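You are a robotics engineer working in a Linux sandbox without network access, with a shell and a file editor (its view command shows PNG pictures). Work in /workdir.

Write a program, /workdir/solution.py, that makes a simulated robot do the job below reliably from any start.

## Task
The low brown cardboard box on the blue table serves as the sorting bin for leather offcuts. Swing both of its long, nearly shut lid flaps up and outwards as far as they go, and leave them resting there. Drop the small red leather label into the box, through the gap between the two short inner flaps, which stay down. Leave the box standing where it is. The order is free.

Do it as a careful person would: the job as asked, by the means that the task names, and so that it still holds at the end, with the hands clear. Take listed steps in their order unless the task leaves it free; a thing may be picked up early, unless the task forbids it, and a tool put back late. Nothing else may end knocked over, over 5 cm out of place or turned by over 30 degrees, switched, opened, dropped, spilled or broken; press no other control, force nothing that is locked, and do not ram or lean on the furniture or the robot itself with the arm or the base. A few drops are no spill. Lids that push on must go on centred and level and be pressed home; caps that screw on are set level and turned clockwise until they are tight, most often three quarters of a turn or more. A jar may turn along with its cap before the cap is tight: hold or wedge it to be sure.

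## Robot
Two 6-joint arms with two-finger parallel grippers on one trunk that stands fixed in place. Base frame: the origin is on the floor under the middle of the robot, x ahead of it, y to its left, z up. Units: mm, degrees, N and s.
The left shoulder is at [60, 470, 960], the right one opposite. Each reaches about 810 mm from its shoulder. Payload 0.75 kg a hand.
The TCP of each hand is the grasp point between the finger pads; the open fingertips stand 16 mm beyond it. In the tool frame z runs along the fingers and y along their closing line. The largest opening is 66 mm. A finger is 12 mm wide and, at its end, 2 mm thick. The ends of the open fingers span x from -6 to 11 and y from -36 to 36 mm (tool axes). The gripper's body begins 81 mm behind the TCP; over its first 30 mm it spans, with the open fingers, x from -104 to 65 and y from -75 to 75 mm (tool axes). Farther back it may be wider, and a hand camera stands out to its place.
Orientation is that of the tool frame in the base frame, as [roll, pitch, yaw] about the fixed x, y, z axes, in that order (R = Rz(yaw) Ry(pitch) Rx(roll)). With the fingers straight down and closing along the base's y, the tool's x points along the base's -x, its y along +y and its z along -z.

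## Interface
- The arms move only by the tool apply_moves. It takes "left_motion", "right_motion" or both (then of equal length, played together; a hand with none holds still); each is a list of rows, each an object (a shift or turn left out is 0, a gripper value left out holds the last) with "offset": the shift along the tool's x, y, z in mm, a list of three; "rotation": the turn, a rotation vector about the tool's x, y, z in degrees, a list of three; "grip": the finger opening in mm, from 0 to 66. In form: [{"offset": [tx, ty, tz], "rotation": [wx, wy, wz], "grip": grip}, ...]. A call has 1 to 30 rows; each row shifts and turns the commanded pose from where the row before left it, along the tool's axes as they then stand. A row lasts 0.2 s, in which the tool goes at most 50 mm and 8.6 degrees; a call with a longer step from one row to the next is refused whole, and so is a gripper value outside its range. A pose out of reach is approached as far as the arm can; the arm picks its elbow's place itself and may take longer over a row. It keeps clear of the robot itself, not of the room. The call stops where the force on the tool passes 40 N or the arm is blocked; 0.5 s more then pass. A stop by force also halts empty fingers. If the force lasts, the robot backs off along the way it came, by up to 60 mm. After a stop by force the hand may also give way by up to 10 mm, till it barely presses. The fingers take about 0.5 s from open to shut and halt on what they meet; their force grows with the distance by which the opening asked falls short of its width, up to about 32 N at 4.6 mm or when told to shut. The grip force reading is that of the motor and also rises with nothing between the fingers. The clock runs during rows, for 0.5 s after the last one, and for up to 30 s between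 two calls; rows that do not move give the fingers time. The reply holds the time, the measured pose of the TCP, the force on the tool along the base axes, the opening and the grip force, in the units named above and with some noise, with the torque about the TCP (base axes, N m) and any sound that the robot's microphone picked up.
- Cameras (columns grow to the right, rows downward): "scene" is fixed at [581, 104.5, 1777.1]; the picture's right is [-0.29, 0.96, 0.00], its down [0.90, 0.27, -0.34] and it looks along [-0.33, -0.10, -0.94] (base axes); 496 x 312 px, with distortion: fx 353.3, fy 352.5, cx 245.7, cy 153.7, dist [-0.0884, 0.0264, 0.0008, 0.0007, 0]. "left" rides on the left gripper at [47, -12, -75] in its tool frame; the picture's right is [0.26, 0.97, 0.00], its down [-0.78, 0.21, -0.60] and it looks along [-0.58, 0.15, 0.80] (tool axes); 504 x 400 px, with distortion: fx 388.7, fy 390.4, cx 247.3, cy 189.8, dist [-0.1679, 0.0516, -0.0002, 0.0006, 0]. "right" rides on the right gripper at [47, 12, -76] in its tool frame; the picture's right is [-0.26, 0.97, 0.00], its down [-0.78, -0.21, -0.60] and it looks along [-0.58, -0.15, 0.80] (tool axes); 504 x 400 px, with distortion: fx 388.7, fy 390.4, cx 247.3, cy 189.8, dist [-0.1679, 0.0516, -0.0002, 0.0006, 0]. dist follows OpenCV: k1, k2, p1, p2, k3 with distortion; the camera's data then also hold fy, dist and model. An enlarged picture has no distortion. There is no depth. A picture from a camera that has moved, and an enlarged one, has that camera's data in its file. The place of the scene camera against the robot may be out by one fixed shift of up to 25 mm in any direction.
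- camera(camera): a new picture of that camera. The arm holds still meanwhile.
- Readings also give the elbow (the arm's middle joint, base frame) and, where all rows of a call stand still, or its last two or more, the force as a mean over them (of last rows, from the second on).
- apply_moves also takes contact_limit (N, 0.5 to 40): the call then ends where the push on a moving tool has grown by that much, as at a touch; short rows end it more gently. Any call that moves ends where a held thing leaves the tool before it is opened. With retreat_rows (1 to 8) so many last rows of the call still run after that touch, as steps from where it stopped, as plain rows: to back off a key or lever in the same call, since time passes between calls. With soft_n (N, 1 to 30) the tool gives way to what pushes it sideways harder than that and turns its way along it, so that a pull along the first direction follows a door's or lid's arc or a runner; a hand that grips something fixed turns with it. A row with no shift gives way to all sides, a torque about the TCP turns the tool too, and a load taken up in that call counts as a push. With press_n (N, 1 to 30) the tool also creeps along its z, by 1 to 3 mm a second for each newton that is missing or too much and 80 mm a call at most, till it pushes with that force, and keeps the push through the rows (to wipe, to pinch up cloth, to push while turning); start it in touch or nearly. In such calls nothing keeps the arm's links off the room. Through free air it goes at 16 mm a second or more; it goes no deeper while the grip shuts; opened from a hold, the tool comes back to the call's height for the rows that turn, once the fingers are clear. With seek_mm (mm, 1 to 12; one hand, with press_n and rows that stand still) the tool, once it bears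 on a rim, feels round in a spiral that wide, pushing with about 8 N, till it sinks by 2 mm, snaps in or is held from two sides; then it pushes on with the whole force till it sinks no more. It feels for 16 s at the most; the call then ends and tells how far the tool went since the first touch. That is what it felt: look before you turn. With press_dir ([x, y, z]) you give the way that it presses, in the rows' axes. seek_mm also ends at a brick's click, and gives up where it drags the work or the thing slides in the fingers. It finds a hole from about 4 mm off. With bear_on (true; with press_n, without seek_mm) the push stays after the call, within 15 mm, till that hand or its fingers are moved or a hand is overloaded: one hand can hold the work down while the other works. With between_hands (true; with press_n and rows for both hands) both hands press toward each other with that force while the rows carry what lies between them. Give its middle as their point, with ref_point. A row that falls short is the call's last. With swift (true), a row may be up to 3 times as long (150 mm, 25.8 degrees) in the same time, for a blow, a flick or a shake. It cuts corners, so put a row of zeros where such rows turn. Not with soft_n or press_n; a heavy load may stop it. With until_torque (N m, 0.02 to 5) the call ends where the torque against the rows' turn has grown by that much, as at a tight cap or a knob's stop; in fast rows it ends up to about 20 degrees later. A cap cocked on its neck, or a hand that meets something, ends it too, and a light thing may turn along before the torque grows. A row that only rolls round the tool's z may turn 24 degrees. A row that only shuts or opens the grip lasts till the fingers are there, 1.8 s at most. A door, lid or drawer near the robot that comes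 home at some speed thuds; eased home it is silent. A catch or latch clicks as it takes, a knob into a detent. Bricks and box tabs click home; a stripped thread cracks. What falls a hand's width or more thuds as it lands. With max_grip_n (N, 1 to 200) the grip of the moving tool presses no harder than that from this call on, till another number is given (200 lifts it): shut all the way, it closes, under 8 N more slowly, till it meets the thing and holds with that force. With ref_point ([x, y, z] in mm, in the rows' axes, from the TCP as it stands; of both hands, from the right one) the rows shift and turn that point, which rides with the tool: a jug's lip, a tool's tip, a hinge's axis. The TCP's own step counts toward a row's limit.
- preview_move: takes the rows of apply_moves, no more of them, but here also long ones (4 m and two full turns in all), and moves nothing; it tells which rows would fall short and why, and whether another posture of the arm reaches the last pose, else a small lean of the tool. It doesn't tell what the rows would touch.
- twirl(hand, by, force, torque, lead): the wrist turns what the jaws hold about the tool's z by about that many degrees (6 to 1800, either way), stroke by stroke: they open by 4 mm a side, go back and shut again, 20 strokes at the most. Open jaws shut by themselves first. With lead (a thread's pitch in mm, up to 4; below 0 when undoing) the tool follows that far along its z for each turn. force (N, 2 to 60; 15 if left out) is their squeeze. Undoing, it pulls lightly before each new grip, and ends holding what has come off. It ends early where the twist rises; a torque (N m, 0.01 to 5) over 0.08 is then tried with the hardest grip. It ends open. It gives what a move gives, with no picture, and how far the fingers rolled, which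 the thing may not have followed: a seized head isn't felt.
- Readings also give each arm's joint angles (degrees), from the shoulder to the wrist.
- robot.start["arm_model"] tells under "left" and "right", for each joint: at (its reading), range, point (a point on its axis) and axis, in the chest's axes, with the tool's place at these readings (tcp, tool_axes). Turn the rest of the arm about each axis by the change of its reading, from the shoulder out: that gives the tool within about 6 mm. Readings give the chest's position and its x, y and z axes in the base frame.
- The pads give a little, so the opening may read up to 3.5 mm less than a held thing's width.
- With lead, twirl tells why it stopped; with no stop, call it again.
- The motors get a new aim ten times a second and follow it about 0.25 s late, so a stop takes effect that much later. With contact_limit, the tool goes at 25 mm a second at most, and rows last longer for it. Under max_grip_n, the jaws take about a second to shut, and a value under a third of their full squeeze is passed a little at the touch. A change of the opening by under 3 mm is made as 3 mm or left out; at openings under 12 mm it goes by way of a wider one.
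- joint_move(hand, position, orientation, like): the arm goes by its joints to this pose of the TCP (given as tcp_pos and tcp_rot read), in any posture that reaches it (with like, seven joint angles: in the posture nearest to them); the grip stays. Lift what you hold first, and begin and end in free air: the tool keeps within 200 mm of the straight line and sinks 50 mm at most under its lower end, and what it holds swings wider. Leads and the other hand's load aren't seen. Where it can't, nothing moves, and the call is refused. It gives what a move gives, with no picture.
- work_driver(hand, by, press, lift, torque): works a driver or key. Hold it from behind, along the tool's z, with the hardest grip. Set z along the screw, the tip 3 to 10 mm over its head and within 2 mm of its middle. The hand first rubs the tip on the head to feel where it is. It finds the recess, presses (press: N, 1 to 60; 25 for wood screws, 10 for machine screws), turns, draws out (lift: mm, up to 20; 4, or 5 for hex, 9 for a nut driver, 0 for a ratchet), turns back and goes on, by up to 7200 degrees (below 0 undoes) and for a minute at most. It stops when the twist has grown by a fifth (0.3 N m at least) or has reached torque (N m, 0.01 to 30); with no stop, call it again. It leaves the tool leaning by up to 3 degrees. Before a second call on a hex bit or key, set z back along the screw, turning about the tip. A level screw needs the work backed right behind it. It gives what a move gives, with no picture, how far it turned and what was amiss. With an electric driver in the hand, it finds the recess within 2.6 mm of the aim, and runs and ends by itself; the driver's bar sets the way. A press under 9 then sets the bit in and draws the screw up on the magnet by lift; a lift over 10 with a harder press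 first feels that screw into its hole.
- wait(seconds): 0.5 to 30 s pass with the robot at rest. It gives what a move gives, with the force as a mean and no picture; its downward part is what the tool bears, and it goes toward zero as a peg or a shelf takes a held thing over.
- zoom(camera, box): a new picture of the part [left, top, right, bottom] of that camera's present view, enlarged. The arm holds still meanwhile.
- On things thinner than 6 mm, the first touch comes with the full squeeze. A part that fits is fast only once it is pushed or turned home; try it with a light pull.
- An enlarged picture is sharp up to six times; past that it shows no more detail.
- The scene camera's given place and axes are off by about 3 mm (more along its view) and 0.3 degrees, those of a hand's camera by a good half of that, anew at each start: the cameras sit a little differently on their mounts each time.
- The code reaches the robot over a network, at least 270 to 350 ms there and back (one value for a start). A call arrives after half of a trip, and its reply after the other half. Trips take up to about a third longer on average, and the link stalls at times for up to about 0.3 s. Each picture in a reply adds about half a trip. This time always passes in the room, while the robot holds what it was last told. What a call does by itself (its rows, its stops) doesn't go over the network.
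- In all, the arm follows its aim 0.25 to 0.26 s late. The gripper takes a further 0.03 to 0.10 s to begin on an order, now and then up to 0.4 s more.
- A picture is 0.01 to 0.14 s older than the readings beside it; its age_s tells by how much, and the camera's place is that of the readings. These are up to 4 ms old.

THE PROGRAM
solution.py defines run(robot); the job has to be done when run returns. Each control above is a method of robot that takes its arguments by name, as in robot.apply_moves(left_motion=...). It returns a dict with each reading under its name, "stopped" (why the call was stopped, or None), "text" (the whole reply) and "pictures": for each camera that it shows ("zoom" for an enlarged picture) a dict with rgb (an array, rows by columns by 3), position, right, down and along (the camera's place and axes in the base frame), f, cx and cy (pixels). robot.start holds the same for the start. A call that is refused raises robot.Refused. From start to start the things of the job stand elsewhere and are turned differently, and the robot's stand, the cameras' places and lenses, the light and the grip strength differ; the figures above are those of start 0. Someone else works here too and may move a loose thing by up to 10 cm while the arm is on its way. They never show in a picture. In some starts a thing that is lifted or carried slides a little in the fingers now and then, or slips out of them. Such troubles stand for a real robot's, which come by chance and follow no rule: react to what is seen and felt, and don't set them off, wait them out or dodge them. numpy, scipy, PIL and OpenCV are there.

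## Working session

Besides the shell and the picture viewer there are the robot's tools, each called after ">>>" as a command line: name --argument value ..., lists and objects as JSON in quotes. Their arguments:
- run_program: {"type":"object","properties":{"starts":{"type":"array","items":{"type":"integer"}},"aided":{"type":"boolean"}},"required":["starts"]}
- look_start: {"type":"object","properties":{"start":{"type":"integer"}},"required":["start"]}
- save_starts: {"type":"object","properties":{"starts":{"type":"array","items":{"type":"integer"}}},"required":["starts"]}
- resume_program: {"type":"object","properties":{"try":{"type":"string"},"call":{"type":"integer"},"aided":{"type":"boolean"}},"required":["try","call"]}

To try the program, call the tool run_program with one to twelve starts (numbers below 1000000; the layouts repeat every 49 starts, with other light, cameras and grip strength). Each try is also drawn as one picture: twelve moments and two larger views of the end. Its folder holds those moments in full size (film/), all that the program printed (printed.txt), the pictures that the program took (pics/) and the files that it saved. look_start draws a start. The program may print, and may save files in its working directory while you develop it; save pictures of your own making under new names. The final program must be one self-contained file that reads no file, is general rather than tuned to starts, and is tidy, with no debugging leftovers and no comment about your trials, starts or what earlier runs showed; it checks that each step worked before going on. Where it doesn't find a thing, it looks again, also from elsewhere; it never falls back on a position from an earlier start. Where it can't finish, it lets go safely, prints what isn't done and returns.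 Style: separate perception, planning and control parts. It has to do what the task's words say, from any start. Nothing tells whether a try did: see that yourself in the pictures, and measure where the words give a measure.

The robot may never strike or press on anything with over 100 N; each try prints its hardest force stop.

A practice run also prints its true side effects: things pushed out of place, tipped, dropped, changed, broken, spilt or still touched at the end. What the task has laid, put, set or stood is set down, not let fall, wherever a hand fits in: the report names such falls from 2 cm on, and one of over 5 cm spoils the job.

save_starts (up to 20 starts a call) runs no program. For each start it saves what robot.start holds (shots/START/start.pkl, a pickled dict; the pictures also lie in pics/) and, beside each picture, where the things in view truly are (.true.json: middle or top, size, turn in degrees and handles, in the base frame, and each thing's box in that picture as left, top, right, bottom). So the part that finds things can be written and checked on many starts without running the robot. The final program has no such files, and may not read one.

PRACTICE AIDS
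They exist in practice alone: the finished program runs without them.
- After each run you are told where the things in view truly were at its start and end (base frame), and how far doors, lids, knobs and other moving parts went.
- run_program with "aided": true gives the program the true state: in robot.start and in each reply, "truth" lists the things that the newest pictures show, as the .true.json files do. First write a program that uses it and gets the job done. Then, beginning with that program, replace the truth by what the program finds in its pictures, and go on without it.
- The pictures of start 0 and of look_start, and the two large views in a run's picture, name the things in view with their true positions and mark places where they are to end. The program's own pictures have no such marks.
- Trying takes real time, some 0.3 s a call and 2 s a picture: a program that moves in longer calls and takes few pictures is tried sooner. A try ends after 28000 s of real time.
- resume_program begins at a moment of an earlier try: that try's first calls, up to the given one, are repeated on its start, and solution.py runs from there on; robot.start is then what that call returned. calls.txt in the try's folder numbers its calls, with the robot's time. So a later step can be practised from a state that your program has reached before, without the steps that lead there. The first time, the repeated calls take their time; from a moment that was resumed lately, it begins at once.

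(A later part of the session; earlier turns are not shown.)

View /workdir/runs/039_start6058/film.png

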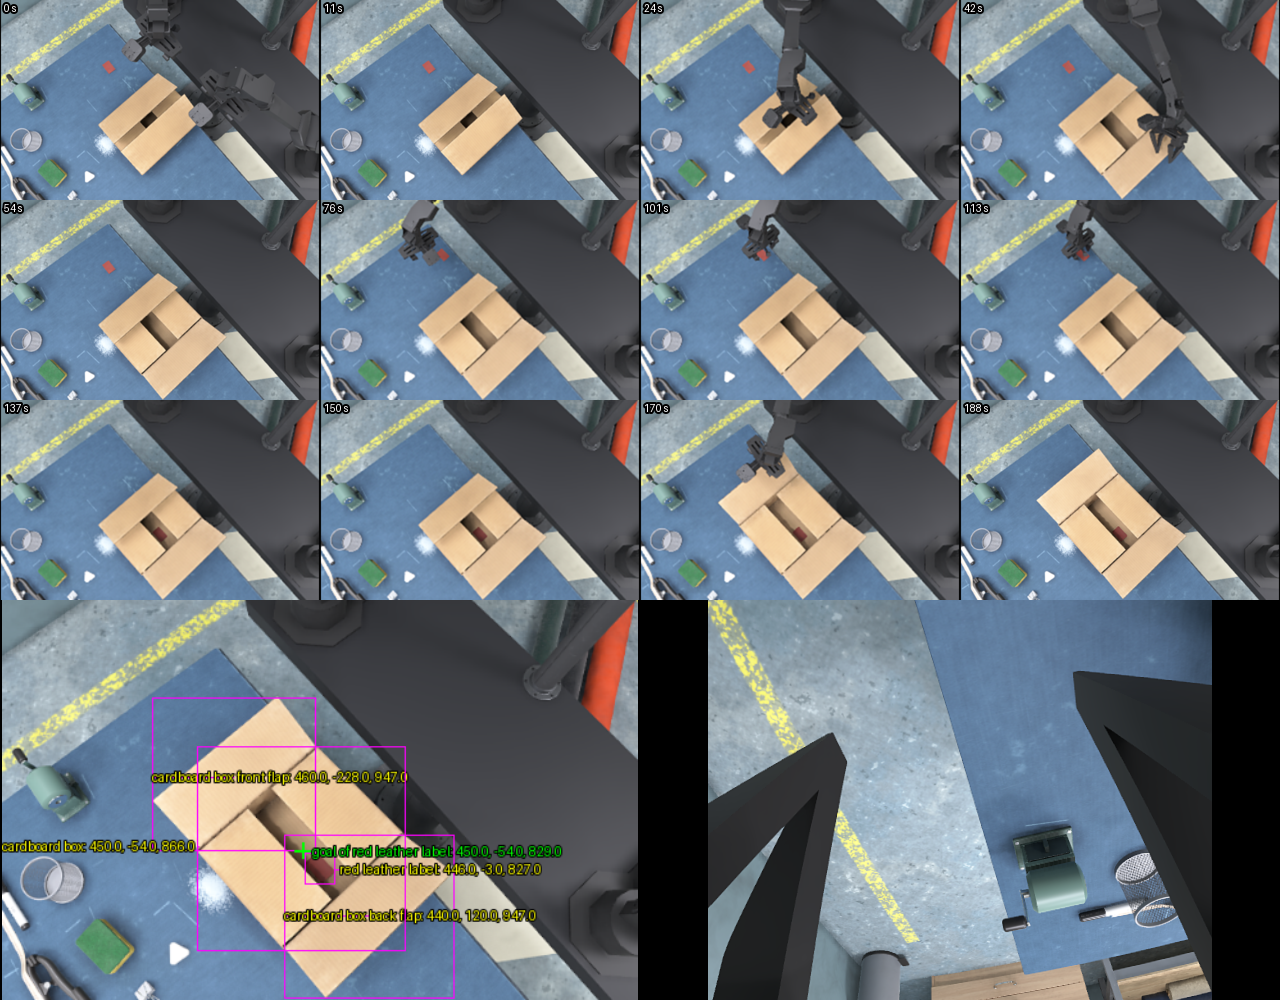

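```bash
cd /workdir && tail -45 runs/039_start6058/calls.txt | cut -c1-200; sed -n 1060,1486p solution.py
```

```text
61 116.2 s apply_moves
62 117.6 s apply_moves
63 121.1 s apply_moves
64 121.4 s camera
65 127.7 s apply_moves
66 128.7 s joint_move
67 130.7 s apply_moves
68 136.9 s apply_moves
69 137.2 s camera
70 137.7 s zoom
71 144.1 s apply_moves
72 144.3 s camera
73 150.1 s apply_moves
74 150.4 s camera
75 150.9 s zoom
76 156.6 s apply_moves
77 156.8 s camera
78 157.4 s camera
79 160.1 s apply_moves
80 160.4 s camera
81 161.9 s apply_moves
82 162.1 s camera
83 164.8 s apply_moves
84 169.6 s apply_moves
85 169.9 s zoom
86 171.0 s apply_moves
87 171.3 s zoom
88 172.5 s apply_moves
89 172.8 s zoom
90 174.0 s apply_moves
91 174.3 s zoom
92 175.5 s apply_moves
93 175.8 s zoom
94 176.9 s apply_moves
95 177.2 s zoom
96 178.4 s apply_moves
97 178.7 s zoom
98 179.8 s apply_moves
99 180.1 s zoom
100 181.3 s apply_moves
101 181.6 s zoom
102 183.3 s apply_moves
103 186.7 s apply_moves
104 186.9 s camera
105 187.5 s zoom
                growing, falling = self.lags()
                command = step - growing - self.slack * (falling - growing)
                rows += self.rows_to(self.kin.forward(np.minimum(command, self.kin.high - 0.5))[0])
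        if grip is not None:
            rows[0]["grip"] = float(grip)
        self.send(rows)
        if free:
            self.learn_lags(before)

    def miss(self, pose):
        """How far the fingertips are from where this pose has them."""
        return np.linalg.norm(self.pose.at([0, 0, TIP]) - pose.at([0, 0, TIP]))

    def move(self, *poses, within=np.inf, **options):
        """Go straight through the poses, and close in on the last one to within so many mm."""
        waypoints, last = [], self.true_pose(self.aim)
        for pose in poses:
            shift, spin = pose.position - last.position, rotvec(pose.axes @ last.axes.T)
            for share in np.linspace(0, 1, int(np.linalg.norm(shift) / 30) + 2)[1:]:
                waypoints.append(self.joints_for(Pose(last.position + share * shift, matrix(share * spin) @ last.axes)))
            last = pose
        self.follow(waypoints, **options)
        for _ in range(4):
            if self.miss(last) > within:
                self.aim = np.where(np.abs(self.joints - self.aim) > 0.12, self.joints, self.aim)
                self.follow(waypoints[-1:], pace=10)
        if self.miss(last) > within + 4:
            raise Setback(f"the {self.name} hand did not get to its place")

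    def travel(self, pose, box, **options):
        """Go to a pose by a way that clears the box."""
        path = plan_transit(self.kin, self.aim, self.joints_for(pose), box)
        if path is None:
            raise Setback(f"the {self.name} hand has no way past the box")
        self.follow(path[1:], **options)

    def park(self, box):
        """Go to the parking pose unless the hand is there; where that fails, draw back and try again."""
        home = self.kin.parking()
        for _ in range(3):
            if self.miss(home) < 40:
                return
            try:
                if box is None:
                    self.move(home)
                else:
                    self.travel(home, box)
            except Setback:
                self.back_off()

    def back_off(self):
        """Draw the fingers out along their own direction, as far as that goes."""
        with suppress(Setback):
            self.move(self.pose.advanced([0, 0, -55]).moved([0, 0, 15]), pace=15, free=False)

    def touch_down(self, height):
        """Sink in short steps, from about this height over a surface, till the fingertips
        stand on it; then take the weight off them."""
        start = self.reading.position[2]
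        for asked in np.arange(3, height + 20, 3):
            before = self.reading.position[2]
            self.move(self.true_pose(self.aim).moved([0, 0, -3.0]), free=False)
            sunk = start - self.reading.position[2]
            if before - self.reading.position[2] < 0.7 and asked - sunk > (3 if sunk > height - 7 else 6.5):
                self.aim, self.slack = self.joints, 0.25 + self.slack / 2
                self.follow([self.aim], free=False)
                return
        raise Setback("the fingertips met nothing to stand on")

    def grip(self, opening, **options):
        """Open or shut the fingers, and wait till they are at rest."""
        for _ in range(4):
            before = self.gap
            self.send([{"grip": float(opening)}] + [{"offset": [0.0, 0.0, 0.0]}] * 2, **options)
            if abs(self.gap - before) < 0.6 or abs(self.gap - opening) < 1.5:
                return


# ============================================================================
# The job
# ============================================================================

GRIP_FORCE = 10.0
MOST_STEPS = 30


class Job:
    """Looks, does the step that is due, parks the hand and looks again, till all is done."""

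    def __init__(self, robot):
        self.robot, self.scene = robot, Camera(robot, "scene")
        self.arms = [Arm(robot, side) for side in (LEFT, RIGHT)]
        self.box = None
        self.pushed_home = set()            # flaps that have been pushed against their stops
        self.label = None                   # where it was last seen outside the box
        self.label_inside = False           # it has been seen lying in the box
        self.awkward_spot = None            # where the label could not be pinched
        self.searched = False               # for the label, in vain, since anything last changed

    # ---- looking ----

    def search_box(self):
        """Find the box with the scene camera; failing that, let the hand cameras show it where to look."""
        self.box = discover_box(self.scene.picture(None))
        for y in (0, -150, 150):
            hint = self.scout(Box.supposed(WORK_X, y)) if self.box is None else None
            if hint is not None:
                self.box = discover_box(self.scene.picture(hint), [hint])
        if self.box is None:
            raise Setback("the box is not to be seen")
        for arm in self.arms:
            arm.camera.first_picture(self.box)

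    def scout(self, supposed):
        """The box, if a hand camera sees it from high over its supposed place."""
        target = supposed.at([0, 0, DECK])
        arm, view = self.choose(lambda kin: plan_view(kin, supposed, target, 280, (0.4, 0, -1)), "look")
        with self.working(arm, "look"):
            arm.travel(view, supposed)
            return discover_box(arm.picture(None), askew=3)

    def survey(self):
        """With both hands parked, see how the box and its flaps stand and where the label is."""
        for arm in self.arms:
            arm.park(self.box)
        if self.box is None:
            self.search_box()
        overview = self.scene.picture(self.box)
        box = follow_box(overview, self.box).thing
        fit = measure_flaps(self.scene.close_up(box), box)
        if not fit.holds(80):
            raise Setback("the box is not plain to see")
        self.box = fit.thing
        self.label = find_label(overview, NO_ERROR, self.box) or self.label
        self.label_inside &= self.label is None

    def confirm_box(self):
        """Before a hand goes near the box, make sure that it has not been moved."""
        fit = follow_box(self.scene.picture(self.box), self.box)
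        if fit.holds(50) and np.linalg.norm(fit.thing.foot - self.box.foot) > 15:
            self.box = fit.thing
            raise Setback("the box has been moved")

    def sight_box(self, arm, picture, doubt):
        """Locate the box, known to within about doubt mm, in a picture of the hand camera."""
        sigma = [doubt] * 3 + [0.4, 1, 1] + [min(doubt / 4, 3)] * 3
        fit = OutlineFit(picture, self.box, arm.error, sigma).solve(4 * doubt)
        change = fit.thing.foot - self.box.foot
        if not fit.holds(30) or np.linalg.norm(self.scene.shift + change) > 50:
            raise Setback("the hand camera does not find the box where it was")
        self.box, arm.error = fit.thing, fit.error
        self.scene.shift = self.scene.shift + change
        self.label = self.label and self.label.moved(change)

    def glance(self, arm, doubt):
        """A picture from a place that may show too little of the box to locate it better."""
        picture = arm.picture(self.box)
        with suppress(Setback):
            self.sight_box(arm, picture, doubt)
        return picture

    def sight_label(self, arm, doubt):
        """Whether the hand camera shows the label lying flat within about doubt mm of its place; locate it if so."""
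        sigma = [doubt] * 3 + [doubt / 2] + [min(doubt / 3, 3)] * 3
        fit = OutlineFit(arm.picture(self.box), self.label, arm.error, sigma).solve(12)
        if fit.holds(45):
            self.label, arm.error = fit.thing, fit.error
        return fit.holds(45)

    def look_for_label(self, arm):
        """Whether the hand camera sees the label from where it is, in the box or outside."""
        picture = self.glance(arm, 10)
        self.label_inside = shows_label_inside(picture, arm.error, self.box)
        self.label = None if self.label_inside else find_label(picture, arm.error, self.box)
        return self.label_inside or self.label is not None

    def look_afresh(self, arm):
        """Look for the label from above the box, where the hand camera can learn its colour cast anew."""
        target = self.box.at([0, 0, DECK])
        _, view = self.choose(lambda kin: plan_view(kin, self.box, target, 170), "see the box", [arm])
        arm.travel(view, self.box, grip=OPEN)
        arm.camera.forget_cast()
        self.look_for_label(arm)

    def search_label(self):
        """Look into the gap from several sides, and all round the box."""
        uncovered = 60 * sum(side for side in (LEFT, RIGHT) if self.box.flaps[side] > 0)
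        inside = [([0, uncovered, DECK + 5], 120, (slope, 0, -1)) for slope in (0, 0.6, -0.6, 1.2, -1.2)]
        outside = [([x, y, 5], 260, (0, slope, -1)) for x, y, slope in (
            (0, -165, 0.8), (0, -280, 0), (-220, -150, 0), (220, -150, 0), (0, 200, -0.8),
            (-220, 100, 0), (220, 100, 0), (0, -420, 0))]
        self.searched = True
        for spot, distance, way in inside[:1] + outside[:1] + inside[1:] + outside[1:]:
            with suppress(Setback):
                arm, view = self.choose(lambda kin: plan_view(kin, self.box, self.box.at(spot), distance, way), "look")
                with self.working(arm, "look"):
                    arm.travel(view, self.box, grip=OPEN)
                    if self.look_for_label(arm):
                        return

    # ---- deciding ----

    def choose(self, planner, purpose, arms=None):
        """The arm with the cheapest plan, and that plan. An arm that has failed at this counts as dearer."""
        plans = [(*planner(arm.kin), arm) for arm in arms or self.arms]
        cost, plan, arm = cheapest((cost + 6 * arm.setbacks[purpose], plan, arm) for cost, plan, arm in plans)
        if not np.isfinite(cost):
            raise Setback(f"there is no safe way to {purpose}")
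        return arm, plan

    def shut_flaps(self):
        return [side for side in (LEFT, RIGHT) if side not in self.pushed_home or self.box.flaps[side] < FLAP_STOP - 10]

    def next_step(self):
        """The step that is due, if any. The flap on the far side from the label comes first."""
        sides = self.shut_flaps()
        if self.label is not None:
            sides.sort(key=lambda side: side * self.box.local(self.label.foot)[1])
            if len(sides) < 2:
                cost, step = cheapest(self.label_steps(self.label, sides) + [self.drag_step(sides)])
                if np.isfinite(cost):
                    return step
        elif not self.label_inside and not self.searched:
            return self.search_label
        return partial(self.open_flap, sides[0]) if sides else None

    def label_steps(self, label, sides):
        """Costs of delivering the label at once, or after opening one of these flaps, with the
        step that comes first. An open flap overhangs the table, which counts against the latter."""
        def cost(box):
            return min(plan_delivery(arm.kin, box, label)[0] for arm in self.arms) + 200 * awkward

        awkward = self.awkward_spot is not None and np.linalg.norm(label.foot - self.awkward_spot) < 25
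        return [(cost(self.box), self.deliver_label)] + [
            (cost(self.box.with_flap(side, FLAP_STOP)) + 35, partial(self.open_flap, side)) for side in sides]

    def drag_step(self, sides):
        """The cost of dragging the label to a better place and delivering it from there, with that step."""
        cost, drag = cheapest(plan_drag(arm.kin, self.box, self.label) for arm in self.arms)
        label = self.label.moved(drag.shift)
        rest = 30 if self.box.in_gap(label.foot) else cheapest(self.label_steps(label, sides))[0]
        return cost + 25 + min(rest, 100), self.drag_label

    # ---- the flaps ----

    def open_flap(self, side):
        purpose = f"swing the {NAME[side]} flap"
        arm, swing = self.choose(lambda kin: plan_swing(kin, self.box, side), purpose)
        near = arm.kin.inverse(swing.approaching(self.box, 45))
        target = self.box.at([swing.place / 2, 0, DECK + 70])
        distance = (170, 230, 120)[arm.setbacks[purpose] % 3]
        _, view = self.choose(lambda kin: plan_view(kin, self.box, target, distance, near=near), "see the box", [arm])
        with self.working(arm, purpose):
            arm.travel(view, self.box, grip=OPEN)
            self.confirm_box()
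            self.sight_box(arm, arm.picture(self.box), 15)
            _, swing = self.choose(lambda kin: plan_swing(kin, self.box, side), purpose, [arm])
            arm.travel(swing.approaching(self.box, 45), self.box)
            self.sight_box(arm, arm.picture(self.box), 6)
            arm.move(swing.approaching(self.box, 15), within=3)
            self.sight_box(arm, arm.picture(self.box), 4)
            arm.move(swing.approaching(self.box, 10), *swing.entering(self.box), pace=12)
            if self.label is not None and self.box.flap_block(side).distance(self.label.foot) < 6:
                self.tip_label_off(arm, swing)
            else:
                self.push_home(arm, swing)

    def tip_label_off(self, arm, swing):
        """Raise the flap only till the label on it slides off; opened fully, the flap would overhang the label."""
        start, steep = self.box.flaps[swing.side], FLAP_AJAR + 20
        self.box, self.label, self.searched = self.box.with_flap(swing.side, max(start, steep)), None, False
        arm.move(*[swing.pushing(self.box, angle) for angle in np.r_[start:steep:8, steep]], pace=15, free=False)
        arm.move(*swing.entering(self.box)[::-1], swing.approaching(self.box, 45), pace=12)

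    def push_home(self, arm, swing):
        """Swing the flap nearly open, then on in small steps till the box itself begins to give."""
        box, side, nearly = self.box, swing.side, FLAP_STOP - 16
        angles = np.r_[box.flaps[side]:nearly:8, max(nearly, box.flaps[side] - 6)]
        self.box, self.searched = box.with_flap(side, FLAP_STOP), False
        arm.move(*[swing.pushing(box, angle) for angle in angles], pace=15, free=False)
        seen = box.with_flap(side, angles[-1])
        before = edge_offsets(self.scene.close_up(box), seen, side)
        for angle in np.arange(angles[-1] + 4, FLAP_STOP + 13, 2):
            arm.move(swing.pushing(box, angle), pace=10, free=False)
            moved = drift(before, edge_offsets(self.scene.close_up(box), seen, side))
            if moved > (0.9 if angle > FLAP_STOP - 8 else 2.5):
                break
        self.pushed_home.add(side)
        arm.move(swing.leaving(self.box), pace=15)

    # ---- the label ----

    def drag_label(self):
        purpose = "drag the label"
        arm, _ = self.choose(lambda kin: plan_drag(kin, self.box, self.label), purpose)
        self.searched = False
        with self.working(arm, purpose):
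            drag = self.approach_label(arm, plan_drag)
            self.touch_label(arm, drag)
            self.awkward_spot = None
            pressed, self.label = arm.pose.moved([0, 0, -5]), self.label.moved(drag.shift)
            arm.move(pressed, pressed.moved(drag.shift), pace=8, free=False)
            arm.move(*[drag.hovering(self.label, arm.kin, height) for height in (12, 120)], pace=15)
            arm.grip(OPEN)
            self.look_for_label(arm)

    def deliver_label(self):
        purpose = "carry the label to the gap"
        arm, _ = self.choose(lambda kin: plan_delivery(kin, self.box, self.label), purpose)
        self.searched = False
        with self.working(arm, purpose):
            self.awkward_spot = self.label.foot
            grasp = self.approach_label(arm, plan_delivery)
            self.awkward_spot = self.label.foot
            self.touch_label(arm, grasp)
            self.pinch_label(arm, grasp)
            origin, self.label, self.awkward_spot = self.label, None, None
            try:
                self.drop_label(arm, grasp, origin)
            except Setback:
                self.put_label_back(arm, grasp, origin)
                raise
            self.look_for_label(arm)

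    def approach_label(self, arm, planner):
        """Bring the hand over the label, following it if it has been moved, and return the planned touch."""
        for _ in range(4):
            _, touch = self.choose(lambda kin: planner(kin, self.box, self.label), "get at the label", [arm])
            arm.travel(touch.hovering(self.label, arm.kin, 120), self.box, grip=OPEN)
            self.confirm_box()
            expected = self.label
            self.label = find_label(arm.picture(self.box), arm.error, self.box, expected.foot[2])
            if self.label is None:
                self.look_afresh(arm)
                raise Setback("the label is not where it was")
            self.label.yaw = expected.yaw + (self.label.yaw - expected.yaw + 90) % 180 - 90
            shift = np.linalg.norm(self.label.foot - expected.foot)
            spin = np.linalg.norm(rotvec(touch.pose(self.label).axes @ touch.pose(expected).axes.T))
            if shift < 25 and spin < 12:
                return touch
        raise Setback("the label does not stay in one place")

    def touch_label(self, arm, touch):
        """Go down to the label, locating it anew at each stop. Only a grasp depends on that."""
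        for doubt, height, pace in ((15, 45, 30), (6, 16, 15), (4, 12, 10)):
            if not self.sight_label(arm, doubt) and isinstance(touch, Grasp):
                raise Setback("the label is not seen lying flat where it was")
            arm.move(touch.hovering(self.label, arm.kin, height), pace=pace, grip=touch.opening,
                     within=2.5 if height == 12 else np.inf)
        arm.touch_down(arm.pose.position[2] - touch.pose(self.label).position[2])

    @staticmethod
    def pinch_label(arm, grasp):
        arm.grip(0, max_grip_n=GRIP_FORCE)
        if abs(arm.gap - grasp.width) > 6:
            arm.grip(grasp.opening)
            raise Setback("the fingers did not close on the label's edges")

    def drop_label(self, arm, grasp, origin):
        held = grasp.held(origin)
        _, release = self.choose(lambda kin: plan_release(kin, self.box, held, grasp.width), "reach the gap", [arm])
        arm.move(*[grasp.hovering(origin, arm.kin, height) for height in (12, 120)], pace=18)
        self.check_hold(arm, arm.picture(self.box), held)
        arm.travel(release.hovering(self.box, 70), self.box, pace=22)
        self.confirm_box()
        self.glance(arm, 8)
        arm.move(release.pose(self.box), within=5, pace=15)
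        self.check_hold(arm, self.glance(arm, 4), held)
        if arm.miss(release.pose(self.box)) > 6:
            arm.move(release.pose(self.box), within=5, pace=10)
        arm.grip(min(grasp.width + 12, OPEN))
        arm.move(release.hovering(self.box, 70), pace=20)

    @staticmethod
    def check_hold(arm, picture, held):
        if arm.gap < 25 or not shows_red(picture, arm.error, arm.pose.at(held.centre)):
            raise Setback("the label has slipped from the fingers")

    def put_label_back(self, arm, grasp, origin):
        """Set the label down where it was taken up, if the fingers still hold it."""
        for _ in range(3):
            if abs(arm.gap - grasp.width) > 6:
                return
            with suppress(Setback):
                arm.back_off()
                arm.travel(grasp.hovering(origin, arm.kin, 60), self.box, pace=22)
                arm.move(*[grasp.hovering(origin, arm.kin, height) for height in (16, 12)], pace=12)
                arm.touch_down(12)
                arm.grip(grasp.opening)
                self.label = origin

    # ---- the whole ----

    @contextmanager
    def working(self, arm, purpose):
        """However a step ends, its hand is drawn clear and parked."""
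        try:
            yield
        except Setback:
            arm.setbacks[purpose] += 1
            arm.back_off()
            raise
        finally:
            arm.park(self.box)

    def run(self):
        for remaining in range(MOST_STEPS, -1, -1):
            try:
                self.survey()
                step = self.next_step()
                if step is None or not remaining:
                    break
                step()
            except Setback as setback:
                print(f"Setback: {setback}.")

    def undone(self):
        sides = (LEFT, RIGHT) if self.box is None else self.shut_flaps()
        return ([f"the {NAME[side]} flap is not fully open" for side in sides]
                + ["the label has not been seen in the box"] * (not self.label_inside))


def run(robot):
    job = Job(robot)
    job.run()
    undone = job.undone()
    print("Not done: " + "; ".join(undone) + "." if undone else "Both flaps are open and the label is in the box.")
```

>>> run_program --starts '[7001,7006,7011,7016,7021,7026,7031,7036,7041,7046,7102,7157]'

```text
start 7001: the program ran to its end; ended at 203 s after 123 calls; force stops 0; side effects: none; picture: runs/040_start7001/film.png
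truly, at the start (base frame, mm): cardboard box front flap middle [507.0, -5.0, 947.0], turned to -60.3 degrees (shut -90.0, open 60.0); cardboard box back flap middle [493.0, 133.0, 947.0], turned to -60.3 degrees (shut -90.0, open 60.0); red leather label middle [472.0, -189.0, 821.0], turned 172.0 degrees; cardboard box middle [500.0, 64.0, 866.0], turned 6.0 degrees; cardboard box left flap middle [409.0, 55.0, 912.0], turned to -90.0 degrees (shut -90.0, open 60.0); cardboard box right flap middle [591.0, 73.0, 912.0], turned to -90.0 degrees (shut -90.0, open 60.0)
truly, at the end (base frame, mm): cardboard box front flap middle [517.0, -110.0, 947.0], turned to 60.0 degrees (shut -90.0, open 60.0); cardboard box back flap middle [481.0, 237.0, 947.0], turned to 60.0 degrees (shut -90.0, open 60.0); red leather label middle [540.0, 154.0, 827.0], turned 91.0 degrees; cardboard box middle [499.0, 63.0, 866.0], turned 6.0 degrees
truly, parts that move: cardboard box front flap turns from -90 (shut) to 60 (open) degrees: -60.3 at the start, -61.8 to 60 on the way, 60 at the end; cardboard box back flap turns from -90 (shut) to 60 (open) degrees: -60.3 at the start, -60.3 to 60 on the way, 60 at the end; cardboard box left flap turns from -90 (shut) to 60 (open) degrees: -90 at the start, -90 to -90 on the way, -90 at the end; cardboard box right flap turns from -90 (shut) to 60 (open) degrees: -90 at the start, -90 to -90 on the way, -90 at the end; black binder clip arm turns from 0 (shut) to 30 (open) degrees: -0 at the start, -0 to -0 on the way, -0 at the end
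Setback: the right arm stopped early: stopped in row 19 (right hand): the held thing left the tool; the commanded pose is now the measured one.
Both flaps are open and the label is in the box.

start 7006: the program ran to its end; ended at 192 s after 109 calls; force stops 0; side effects: none; picture: runs/040_start7006/film.png
truly, at the start (base frame, mm): cardboard box front flap middle [570.0, -53.0, 947.0], turned to -60.3 degrees (shut -90.0, open 60.0); cardboard box back flap middle [570.0, 85.0, 947.0], turned to -60.3 degrees (shut -90.0, open 60.0); red leather label middle [561.0, -166.0, 821.0], turned -124.0 degrees; cardboard box middle [570.0, 16.0, 866.0], turned 0.0 degrees; cardboard box left flap middle [479.0, 16.0, 912.0], turned to -90.0 degrees (shut -90.0, open 60.0)
truly, at the end (base frame, mm): cardboard box front flap middle [568.0, -157.0, 947.0], turned to 60.0 degrees (shut -90.0, open 60.0); cardboard box back flap middle [568.0, 191.0, 947.0], turned to 60.0 degrees (shut -90.0, open 60.0); red leather label middle [623.0, 112.0, 827.0], turned -161.0 degrees; cardboard box middle [568.0, 17.0, 866.0], turned 0.0 degrees
truly, parts that move: cardboard box front flap turns from -90 (shut) to 60 (open) degrees: -60.3 at the start, -60.6 to 60 on the way, 60 at the end; cardboard box back flap turns from -90 (shut) to 60 (open) degrees: -60.3 at the start, -60.3 to 60 on the way, 60 at the end; cardboard box left flap turns from -90 (shut) to 60 (open) degrees: -90 at the start, -90 to -90 on the way, -90 at the end; cardboard box right flap turns from -90 (shut) to 60 (open) degrees: -90 at the start, -90 to -90 on the way, -90 at the end; shavings box slides from 0 (shut) to 40 (open) mm: 0 at the start, 0 to 0 on the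 way, 0 at the end; sharpener crank turns from 0 (shut) to 360 (open) degrees: 0 at the start, 0 to 0 on the way, 0 at the end; silver binder clip arm turns from 0 (shut) to 30 (open) degrees: -0 at the start, -0 to -0 on the way, -0 at the end; black binder clip arm turns from 0 (shut) to 30 (open) degrees: -0 at the start, -0 to -0 on the way, -0 at the end
Setback: the label is not seen lying flat where it was.
Both flaps are open and the label is in the box.

start 7011: the program ran to its end; ended at 153 s after 98 calls; force stops 0; side effects: none; picture: runs/040_start7011/film.png
truly, at the start (base frame, mm): cardboard box front flap middle [461.0, -231.0, 947.0], turned to -60.3 degrees (shut -90.0, open 60.0); cardboard box back flap middle [477.0, -93.0, 947.0], turned to -60.3 degrees (shut -90.0, open 60.0); red leather label middle [443.0, -334.0, 821.0], turned -171.0 degrees; cardboard box middle [469.0, -162.0, 866.0], turned -7.0 degrees; cardboard box left flap middle [379.0, -151.0, 912.0], turned to -90.0 degrees (shut -90.0, open 60.0); cardboard box right flap middle [559.0, -173.0, 912.0], turned to -90.0 degrees (shut -90.0, open 60.0); eraser middle [640.0, 355.0, 826.0], turned -55.0 degrees; red pattern weight middle [626.0, 696.0, 847.0], turned -90.0 degrees
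truly, at the end (base frame, mm): cardboard box front flap middle [447.0, -335.0, 947.0], turned to 60.0 degrees (shut -90.0, open 60.0); cardboard box back flap middle [490.0, 11.0, 947.0], turned to 60.0 degrees (shut -90.0, open 60.0); red leather label middle [477.0, -106.0, 827.0], turned -94.0 degrees; cardboard box middle [468.0, -162.0, 866.0], turned -7.0 degrees; cardboard box left flap middle [378.0, -151.0, 913.0], turned to -90.0 degrees (shut -90.0, open 60.0)
truly, parts that move: cardboard box front flap turns from -90 (shut) to 60 (open) degrees: -60.3 at the start, -60.7 to 60 on the way, 60 at the end; cardboard box back flap turns from -90 (shut) to 60 (open) degrees: -60.3 at the start, -60.3 to 60 on the way, 60 at the end; cardboard box left flap turns from -90 (shut) to 60 (open) degrees: -90 at the start, -90 to -90 on the way, -90 at the end; cardboard box right flap turns from -90 (shut) to 60 (open) degrees: -90 at the start, -90 to -90 on the way, -90 at the end; silver binder clip arm turns from 0 (shut) to 30 (open) degrees: -0 at the start, -0 to -0 on the way, -0 at the end; shavings box slides from 0 (shut) to 40 (open) mm: 0 at the start, 0 to 0 on the way, 0 at the end; sharpener crank turns from 0 (shut) to 360 (open) degrees: 0 at the start, 0 to 0 on the way, 0 at the end
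Both flaps are open and the label is in the box.

start 7016: the program ran to its end; ended at 178 s after 102 calls; force stops 0; side effects: none; picture: runs/040_start7016/film.png
truly, at the start (base frame, mm): cardboard box front flap middle [520.0, -88.0, 947.0], turned to -60.3 degrees (shut -90.0, open 60.0); cardboard box back flap middle [520.0, 50.0, 947.0], turned to -60.3 degrees (shut -90.0, open 60.0); red leather label middle [499.0, -196.0, 821.0], turned -31.0 degrees; cardboard box middle [520.0, -19.0, 866.0], turned 0.0 degrees; cardboard box left flap middle [429.0, -19.0, 912.0], turned to -90.0 degrees (shut -90.0, open 60.0); cardboard box right flap middle [611.0, -19.0, 912.0], turned to -90.0 degrees (shut -90.0, open 60.0)
truly, at the end (base frame, mm): cardboard box front flap middle [519.0, -195.0, 947.0], turned to 60.0 degrees (shut -90.0, open 60.0); cardboard box back flap middle [517.0, 153.0, 947.0], turned to 60.0 degrees (shut -90.0, open 60.0); red leather label middle [560.0, 51.0, 827.0], turned 9.0 degrees; cardboard box middle [518.0, -21.0, 866.0], turned 0.0 degrees
truly, parts that move: cardboard box front flap turns from -90 (shut) to 60 (open) degrees: -60.3 at the start, -60.7 to 60 on the way, 60 at the end; cardboard box back flap turns from -90 (shut) to 60 (open) degrees: -60.3 at the start, -60.3 to 60 on the way, 60 at the end; cardboard box left flap turns from -90 (shut) to 60 (open) degrees: -90 at the start, -90 to -90 on the way, -90 at the end; cardboard box right flap turns from -90 (shut) to 60 (open) degrees: -90 at the start, -90 to -90 on the way, -90 at the end; silver binder clip arm turns from 0 (shut) to 30 (open) degrees: -0 at the start, -0 to -0 on the way, -0 at the end; black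 binder clip arm turns from 0 (shut) to 30 (open) degrees: -0 at the start, -0 to -0 on the way, -0 at the end; shavings box slides from 0 (shut) to 40 (open) mm: 0 at the start, 0 to 0 on the way, 0 at the end; sharpener crank turns from 0 (shut) to 360 (open) degrees: 0 at the start, 0 to 0 on the way, 0 at the end
Both flaps are open and the label is in the box.

start 7021: the program ran to its end; ended at 547 s after 281 calls; force stops 0; side effects: none; picture: runs/040_start7021/film.png
truly, at the start (base frame, mm): cardboard box front flap middle [520.0, -60.0, 947.0], turned to -60.3 degrees (shut -90.0, open 60.0); cardboard box back flap middle [520.0, 78.0, 947.0], turned to -60.3 degrees (shut -90.0, open 60.0); red leather label middle [495.0, -164.0, 821.0], turned -10.0 degrees; cardboard box middle [520.0, 9.0, 866.0], turned 0.0 degrees; cardboard box left flap middle [429.0, 9.0, 912.0], turned to -90.0 degrees (shut -90.0, open 60.0); cardboard box right flap middle [611.0, 9.0, 912.0], turned to -90.0 degrees (shut -90.0, open 60.0)
truly, at the end (base frame, mm): cardboard box front flap middle [519.0, -168.0, 947.0], turned to 60.0 degrees (shut -90.0, open 60.0); cardboard box back flap middle [516.0, 181.0, 947.0], turned to 60.0 degrees (shut -90.0, open 60.0); red leather label middle [495.0, 69.0, 827.0], turned 136.0 degrees; cardboard box middle [517.0, 6.0, 866.0], turned 1.0 degrees
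truly, parts that move: cardboard box front flap turns from -90 (shut) to 60 (open) degrees: -60.3 at the start, -62 to 60 on the way, 60 at the end; cardboard box back flap turns from -90 (shut) to 60 (open) degrees: -60.3 at the start, -60.3 to 60 on the way, 60 at the end; cardboard box left flap turns from -90 (shut) to 60 (open) degrees: -90 at the start, -90 to -90 on the way, -90 at the end; cardboard box right flap turns from -90 (shut) to 60 (open) degrees: -90 at the start, -90 to -90 on the way, -90 at the end; shavings box slides from 0 (shut) to 40 (open) mm: 0 at the start, 0 to 0 on the way, 0 at the end; sharpener crank turns from 0 (shut) to 360 (open) degrees: 0 at the start, 0 to 0 on the way, 0 at the end
Setback: the label is not seen lying flat where it was.
Setback: the right arm stopped early: stopped in row 16 (right hand): the held thing left the tool; the commanded pose is now the measured one.
Setback: the right arm stopped early: stopped in row 12 (right hand): the held thing left the tool; the commanded pose is now the measured one.
Setback: the right arm stopped early: stopped in row 25 (right hand): the held thing left the tool; the commanded pose is now the measured one.
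Setback: the right arm stopped early: stopped in row 11 (right hand): the held thing left the tool; the commanded pose is now the measured one.
Both flaps are open and the label is in the box.

start 7026: the program ran to its end; ended at 203 s after 119 calls; force stops 0; side effects: none; picture: runs/040_start7026/film.png
truly, at the start (base frame, mm): cardboard box front flap middle [470.0, -25.0, 947.0], turned to -60.3 degrees (shut -90.0, open 60.0); cardboard box back flap middle [456.0, 113.0, 947.0], turned to -60.3 degrees (shut -90.0, open 60.0); red leather label middle [460.0, -148.0, 821.0], turned -92.0 degrees; cardboard box middle [463.0, 44.0, 866.0], turned 6.0 degrees; cardboard box left flap middle [373.0, 34.0, 912.0], turned to -90.0 degrees (shut -90.0, open 60.0); cardboard box right flap middle [553.0, 54.0, 912.0], turned to -90.0 degrees (shut -90.0, open 60.0)
truly, at the end (base frame, mm): cardboard box front flap middle [479.0, -129.0, 947.0], turned to 60.0 degrees (shut -90.0, open 60.0); cardboard box back flap middle [440.0, 217.0, 947.0], turned to 60.0 degrees (shut -90.0, open 60.0); red leather label middle [476.0, 94.0, 827.0], turned 81.0 degrees; cardboard box middle [460.0, 44.0, 866.0], turned 6.0 degrees; eraser middle [640.0, 605.0, 826.0], turned -55.0 degrees
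truly, parts that move: cardboard box front flap turns from -90 (shut) to 60 (open) degrees: -60.3 at the start, -61.1 to 60 on the way, 60 at the end; cardboard box back flap turns from -90 (shut) to 60 (open) degrees: -60.3 at the start, -60.3 to 60 on the way, 60 at the end; cardboard box left flap turns from -90 (shut) to 60 (open) degrees: -90 at the start, -90 to -90 on the way, -90 at the end; cardboard box right flap turns from -90 (shut) to 60 (open) degrees: -90 at the start, -90 to -90 on the way, -90 at the end; shavings box slides from 0 (shut) to 40 (open) mm: 0 at the start, 0 to 0 on the way, 0 at the end; sharpener crank turns from 0 (shut) to 360 (open) degrees: 0 at the start, 0 to 0 on the way, 0 at the end
Setback: the right arm stopped early: stopped in row 17 (right hand): the held thing left the tool; the commanded pose is now the measured one.
Both flaps are open and the label is in the box.

start 7031: the program ran to its end; ended at 170 s after 100 calls; force stops 0; side effects: none; picture: runs/040_start7031/film.png
truly, at the start (base frame, mm): cardboard box front flap middle [520.0, -94.0, 947.0], turned to -60.3 degrees (shut -90.0, open 60.0); cardboard box back flap middle [520.0, 45.0, 947.0], turned to -60.3 degrees (shut -90.0, open 60.0); red leather label middle [488.0, -383.0, 821.0], turned 59.0 degrees; cardboard box middle [520.0, -24.0, 866.0], turned 0.0 degrees; cardboard box left flap middle [429.0, -24.0, 912.0], turned to -90.0 degrees (shut -90.0, open 60.0); cardboard box right flap middle [611.0, -24.0, 912.0], turned to -90.0 degrees (shut -90.0, open 60.0)
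truly, at the end (base frame, mm): cardboard box front flap middle [519.0, -199.0, 947.0], turned to 60.0 degrees (shut -90.0, open 60.0); cardboard box back flap middle [519.0, 150.0, 947.0], turned to 60.0 degrees (shut -90.0, open 60.0); red leather label middle [519.0, 42.0, 827.0], turned -93.0 degrees; cardboard box middle [519.0, -24.0, 866.0], turned 0.0 degrees; pattern sheet middle [416.0, 814.0, 820.0], its own corners [[393.0, 1043.0, 820.0], [266.0, 642.0, 816.0], [432.0, 588.0, 820.0], [573.0, 984.0, 820.0]], 100% lying open
truly, parts that move: cardboard box front flap turns from -90 (shut) to 60 (open) degrees: -60.3 at the start, -60.6 to 60 on the way, 60 at the end; cardboard box back flap turns from -90 (shut) to 60 (open) degrees: -60.3 at the start, -60.3 to 60 on the way, 60 at the end; cardboard box left flap turns from -90 (shut) to 60 (open) degrees: -90 at the start, -90 to -90 on the way, -90 at the end; cardboard box right flap turns from -90 (shut) to 60 (open) degrees: -90 at the start, -90 to -90 on the way, -90 at the end; shavings box slides from 0 (shut) to 40 (open) mm: 0 at the start, 0 to 0 on the way, 0 at the end; silver binder clip arm turns from 0 (shut) to 30 (open) degrees: -0 at the start, -0 to -0 on the way, -0 at the end; black binder clip arm turns from 0 (shut) to 30 (open) degrees: -0 at the start, -0 to -0 on the way, -0 at the end
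Both flaps are open and the label is in the box.

start 7036: the program ran to its end; ended at 202 s after 120 calls; force stops 0; side effects: none; picture: runs/040_start7036/film.png
truly, at the start (base frame, mm): cardboard box front flap middle [520.0, -210.0, 947.0], turned to -60.3 degrees (shut -90.0, open 60.0); cardboard box back flap middle [520.0, -71.0, 947.0], turned to -60.3 degrees (shut -90.0, open 60.0); red leather label middle [513.0, -391.0, 821.0], turned 110.0 degrees; cardboard box middle [520.0, -140.0, 866.0], turned 0.0 degrees; cardboard box left flap middle [429.0, -140.0, 912.0], turned to -90.0 degrees (shut -90.0, open 60.0); cardboard box right flap middle [611.0, -140.0, 912.0], turned to -90.0 degrees (shut -90.0, open 60.0); eraser middle [690.0, 350.0, 826.0], turned -55.0 degrees; red pattern weight middle [677.0, 645.0, 847.0], turned -90.0 degrees
truly, at the end (base frame, mm): cardboard box front flap middle [517.0, -315.0, 947.0], turned to 60.0 degrees (shut -90.0, open 60.0); cardboard box back flap middle [521.0, 34.0, 947.0], turned to 60.0 degrees (shut -90.0, open 60.0); red leather label middle [538.0, -111.0, 827.0], turned 90.0 degrees; cardboard box middle [519.0, -140.0, 866.0], turned -1.0 degrees; pattern sheet middle [416.0, 814.0, 820.0], its own corners [[393.0, 1043.0, 820.0], [266.0, 642.0, 816.0], [432.0, 588.0, 820.0], [573.0, 984.0, 820.0]], 100% lying open
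truly, parts that move: cardboard box front flap turns from -90 (shut) to 60 (open) degrees: -60.3 at the start, -60.6 to 60 on the way, 60 at the end; cardboard box back flap turns from -90 (shut) to 60 (open) degrees: -60.3 at the start, -60.3 to 60 on the way, 60 at the end; cardboard box left flap turns from -90 (shut) to 60 (open) degrees: -90 at the start, -90 to -90 on the way, -90 at the end; cardboard box right flap turns from -90 (shut) to 60 (open) degrees: -90 at the start, -90 to -90 on the way, -90 at the end; silver binder clip arm turns from 0 (shut) to 30 (open) degrees: -0 at the start, -0 to -0 on the way, -0 at the end; shavings box slides from 0 (shut) to 40 (open) mm: 0 at the start, 0 to 0 on the way, 0 at the end
Setback: the right arm stopped early: stopped in row 30 (right hand): the held thing left the tool; the commanded pose is now the measured one.
Both flaps are open and the label is in the box.

start 7041: the program ran to its end; ended at 249 s after 142 calls; force stops 0; side effects: none; picture: runs/040_start7041/film.png
truly, at the start (base frame, mm): cardboard box front flap middle [442.0, -65.0, 947.0], turned to -60.3 degrees (shut -90.0, open 60.0); cardboard box back flap middle [460.0, 73.0, 947.0], turned to -60.3 degrees (shut -90.0, open 60.0); red leather label middle [431.0, -335.0, 821.0], turned -5.0 degrees; cardboard box middle [451.0, 4.0, 866.0], turned -7.0 degrees; cardboard box left flap middle [361.0, 15.0, 912.0], turned to -90.0 degrees (shut -90.0, open 60.0); cardboard box right flap middle [541.0, -8.0, 912.0], turned to -90.0 degrees (shut -90.0, open 60.0)
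truly, at the end (base frame, mm): cardboard box front flap middle [427.0, -168.0, 947.0], turned to 60.0 degrees (shut -90.0, open 60.0); cardboard box back flap middle [471.0, 178.0, 947.0], turned to 60.0 degrees (shut -90.0, open 60.0); red leather label middle [456.0, 66.0, 827.0], turned 83.0 degrees; cardboard box middle [449.0, 5.0, 866.0], turned -7.0 degrees; eraser middle [640.0, 494.0, 826.0], turned -55.0 degrees
truly, parts that move: cardboard box front flap turns from -90 (shut) to 60 (open) degrees: -60.3 at the start, -67.2 to 60 on the way, 60 at the end; cardboard box back flap turns from -90 (shut) to 60 (open) degrees: -60.3 at the start, -60.3 to 60 on the way, 60 at the end; cardboard box left flap turns from -90 (shut) to 60 (open) degrees: -90 at the start, -90 to -90 on the way, -90 at the end; cardboard box right flap turns from -90 (shut) to 60 (open) degrees: -90 at the start, -90 to -90 on the way, -90 at the end; shavings box slides from 0 (shut) to 40 (open) mm: 0 at the start, 0 to 0 on the way, 0 at the end; sharpener crank turns from 0 (shut) to 360 (open) degrees: 0 at the start, 0 to 0 on the way, 0 at the end
Setback: the right arm stopped early: stopped in row 10 (right hand): the held thing left the tool; the commanded pose is now the measured one.
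Setback: the left hand did not get to its place.
Both flaps are open and the label is in the box.

start 7046: the program ran to its end; ended at 149 s after 95 calls; force stops 0; side effects: none; picture: runs/040_start7046/film.png
truly, at the start (base frame, mm): cardboard box front flap middle [485.0, -138.0, 947.0], turned to -60.3 degrees (shut -90.0, open 60.0); cardboard box back flap middle [471.0, 0.0, 947.0], turned to -60.3 degrees (shut -90.0, open 60.0); red leather label middle [460.0, -250.0, 821.0], turned 9.0 degrees; cardboard box middle [478.0, -69.0, 866.0], turned 6.0 degrees; cardboard box left flap middle [387.0, -78.0, 912.0], turned to -90.0 degrees (shut -90.0, open 60.0); cardboard box right flap middle [569.0, -60.0, 912.0], turned to -90.0 degrees (shut -90.0, open 60.0)
truly, at the end (base frame, mm): cardboard box front flap middle [493.0, -244.0, 947.0], turned to 60.0 degrees (shut -90.0, open 60.0); cardboard box back flap middle [462.0, 104.0, 947.0], turned to 60.0 degrees (shut -90.0, open 60.0); red leather label middle [502.0, -6.0, 827.0], turned 44.0 degrees; cardboard box middle [478.0, -70.0, 866.0], turned 5.0 degrees; eraser middle [640.0, 464.0, 826.0], turned -55.0 degrees; pattern sheet middle [366.0, 814.0, 820.0], its own corners [[343.0, 1043.0, 820.0], [216.0, 642.0, 816.0], [382.0, 588.0, 820.0], [523.0, 984.0, 820.0]], 100% lying open
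truly, parts that move: cardboard box front flap turns from -90 (shut) to 60 (open) degrees: -60.3 at the start, -60.6 to 60 on the way, 60 at the end; cardboard box back flap turns from -90 (shut) to 60 (open) degrees: -60.3 at the start, -60.3 to 60 on the way, 60 at the end; cardboard box left flap turns from -90 (shut) to 60 (open) degrees: -90 at the start, -90 to -90 on the way, -90 at the end; cardboard box right flap turns from -90 (shut) to 60 (open) degrees: -90 at the start, -90 to -90 on the way, -90 at the end; shavings box slides from 0 (shut) to 40 (open) mm: 0 at the start, 0 to 0 on the way, 0 at the end; sharpener crank turns from 0 (shut) to 360 (open) degrees: 0 at the start, 0 to 0 on the way, 0 at the end; silver binder clip arm turns from 0 (shut) to 30 (open) degrees: -0 at the start, -0 to -0 on the way, -0 at the end; black binder clip arm turns from 0 (shut) to 30 (open) degrees: -0 at the start, -0 to -0 on the way, -0 at the end
Both flaps are open and the label is in the box.

start 7102: the program ran to its end; ended at 153 s after 93 calls; force stops 0; side effects: none; picture: runs/040_start7102/film.png
truly, at the start (base frame, mm): cardboard box front flap middle [470.0, -115.0, 947.0], turned to -60.3 degrees (shut -90.0, open 60.0); cardboard box back flap middle [470.0, 23.0, 947.0], turned to -60.3 degrees (shut -90.0, open 60.0); red leather label middle [441.0, -255.0, 821.0], turned 25.0 degrees; cardboard box middle [470.0, -46.0, 866.0], turned 0.0 degrees; cardboard box left flap middle [379.0, -46.0, 912.0], turned to -90.0 degrees (shut -90.0, open 60.0); cardboard box right flap middle [561.0, -46.0, 912.0], turned to -90.0 degrees (shut -90.0, open 60.0)
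truly, at the end (base frame, mm): cardboard box front flap middle [469.0, -225.0, 947.0], turned to 60.0 degrees (shut -90.0, open 60.0); cardboard box back flap middle [468.0, 124.0, 947.0], turned to 60.0 degrees (shut -90.0, open 60.0); red leather label middle [474.0, 14.0, 827.0], turned -85.0 degrees; cardboard box middle [468.0, -51.0, 866.0], turned 0.0 degrees; eraser middle [640.0, 444.0, 826.0], turned -55.0 degrees
truly, parts that move: cardboard box front flap turns from -90 (shut) to 60 (open) degrees: -60.3 at the start, -60.6 to 60 on the way, 60 at the end; cardboard box back flap turns from -90 (shut) to 60 (open) degrees: -60.3 at the start, -60.3 to 60 on the way, 60 at the end; cardboard box left flap turns from -90 (shut) to 60 (open) degrees: -90 at the start, -90 to -90 on the way, -90 at the end; cardboard box right flap turns from -90 (shut) to 60 (open) degrees: -90 at the start, -90 to -90 on the way, -90 at the end; shavings box slides from 0 (shut) to 40 (open) mm: 0 at the start, 0 to 0 on the way, 0 at the end; sharpener crank turns from 0 (shut) to 360 (open) degrees: 0 at the start, 0 to 0 on the way, 0 at the end; silver binder clip arm turns from 0 (shut) to 30 (open) degrees: -0 at the start, -0 to -0 on the way, -0 at the end; black binder clip arm turns from 0 (shut) to 30 (open) degrees: -0 at the start, -0 to -0 on the way, -0 at the end
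Both flaps are open and the label is in the box.

start 7157: the program ran to its end; ended at 152 s after 96 calls; force stops 0; side effects: none; picture: runs/040_start7157/film.png
truly, at the start (base frame, mm): cardboard box front flap middle [520.0, -205.0, 947.0], turned to -60.3 degrees (shut -90.0, open 60.0); cardboard box back flap middle [520.0, -66.0, 947.0], turned to -60.3 degrees (shut -90.0, open 60.0); red leather label middle [491.0, -317.0, 821.0], turned 35.0 degrees; cardboard box middle [520.0, -135.0, 866.0], turned 0.0 degrees; cardboard box left flap middle [429.0, -135.0, 912.0], turned to -90.0 degrees (shut -90.0, open 60.0); cardboard box right flap middle [611.0, -135.0, 912.0], turned to -90.0 degrees (shut -90.0, open 60.0); eraser middle [690.0, 355.0, 826.0], turned -55.0 degrees; red pattern weight middle [677.0, 645.0, 847.0], turned -90.0 degrees
truly, at the end (base frame, mm): cardboard box front flap middle [519.0, -311.0, 947.0], turned to 60.0 degrees (shut -90.0, open 60.0); cardboard box back flap middle [520.0, 38.0, 947.0], turned to 60.0 degrees (shut -90.0, open 60.0); red leather label middle [550.0, -91.0, 827.0], turned 72.0 degrees; cardboard box middle [520.0, -137.0, 866.0], turned 0.0 degrees; pattern sheet middle [416.0, 814.0, 820.0], its own corners [[393.0, 1043.0, 820.0], [266.0, 642.0, 816.0], [432.0, 588.0, 820.0], [573.0, 984.0, 820.0]], 100% lying open
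truly, parts that move: cardboard box front flap turns from -90 (shut) to 60 (open) degrees: -60.3 at the start, -60.6 to 60 on the way, 60 at the end; cardboard box back flap turns from -90 (shut) to 60 (open) degrees: -60.3 at the start, -60.3 to 60 on the way, 60 at the end; cardboard box left flap turns from -90 (shut) to 60 (open) degrees: -90 at the start, -90 to -90 on the way, -90 at the end; cardboard box right flap turns from -90 (shut) to 60 (open) degrees: -90 at the start, -90 to -90 on the way, -90 at the end; shavings box slides from 0 (shut) to 40 (open) mm: 0 at the start, 0 to 0 on the way, 0 at the end
Both flaps are open and the label is in the box.
```

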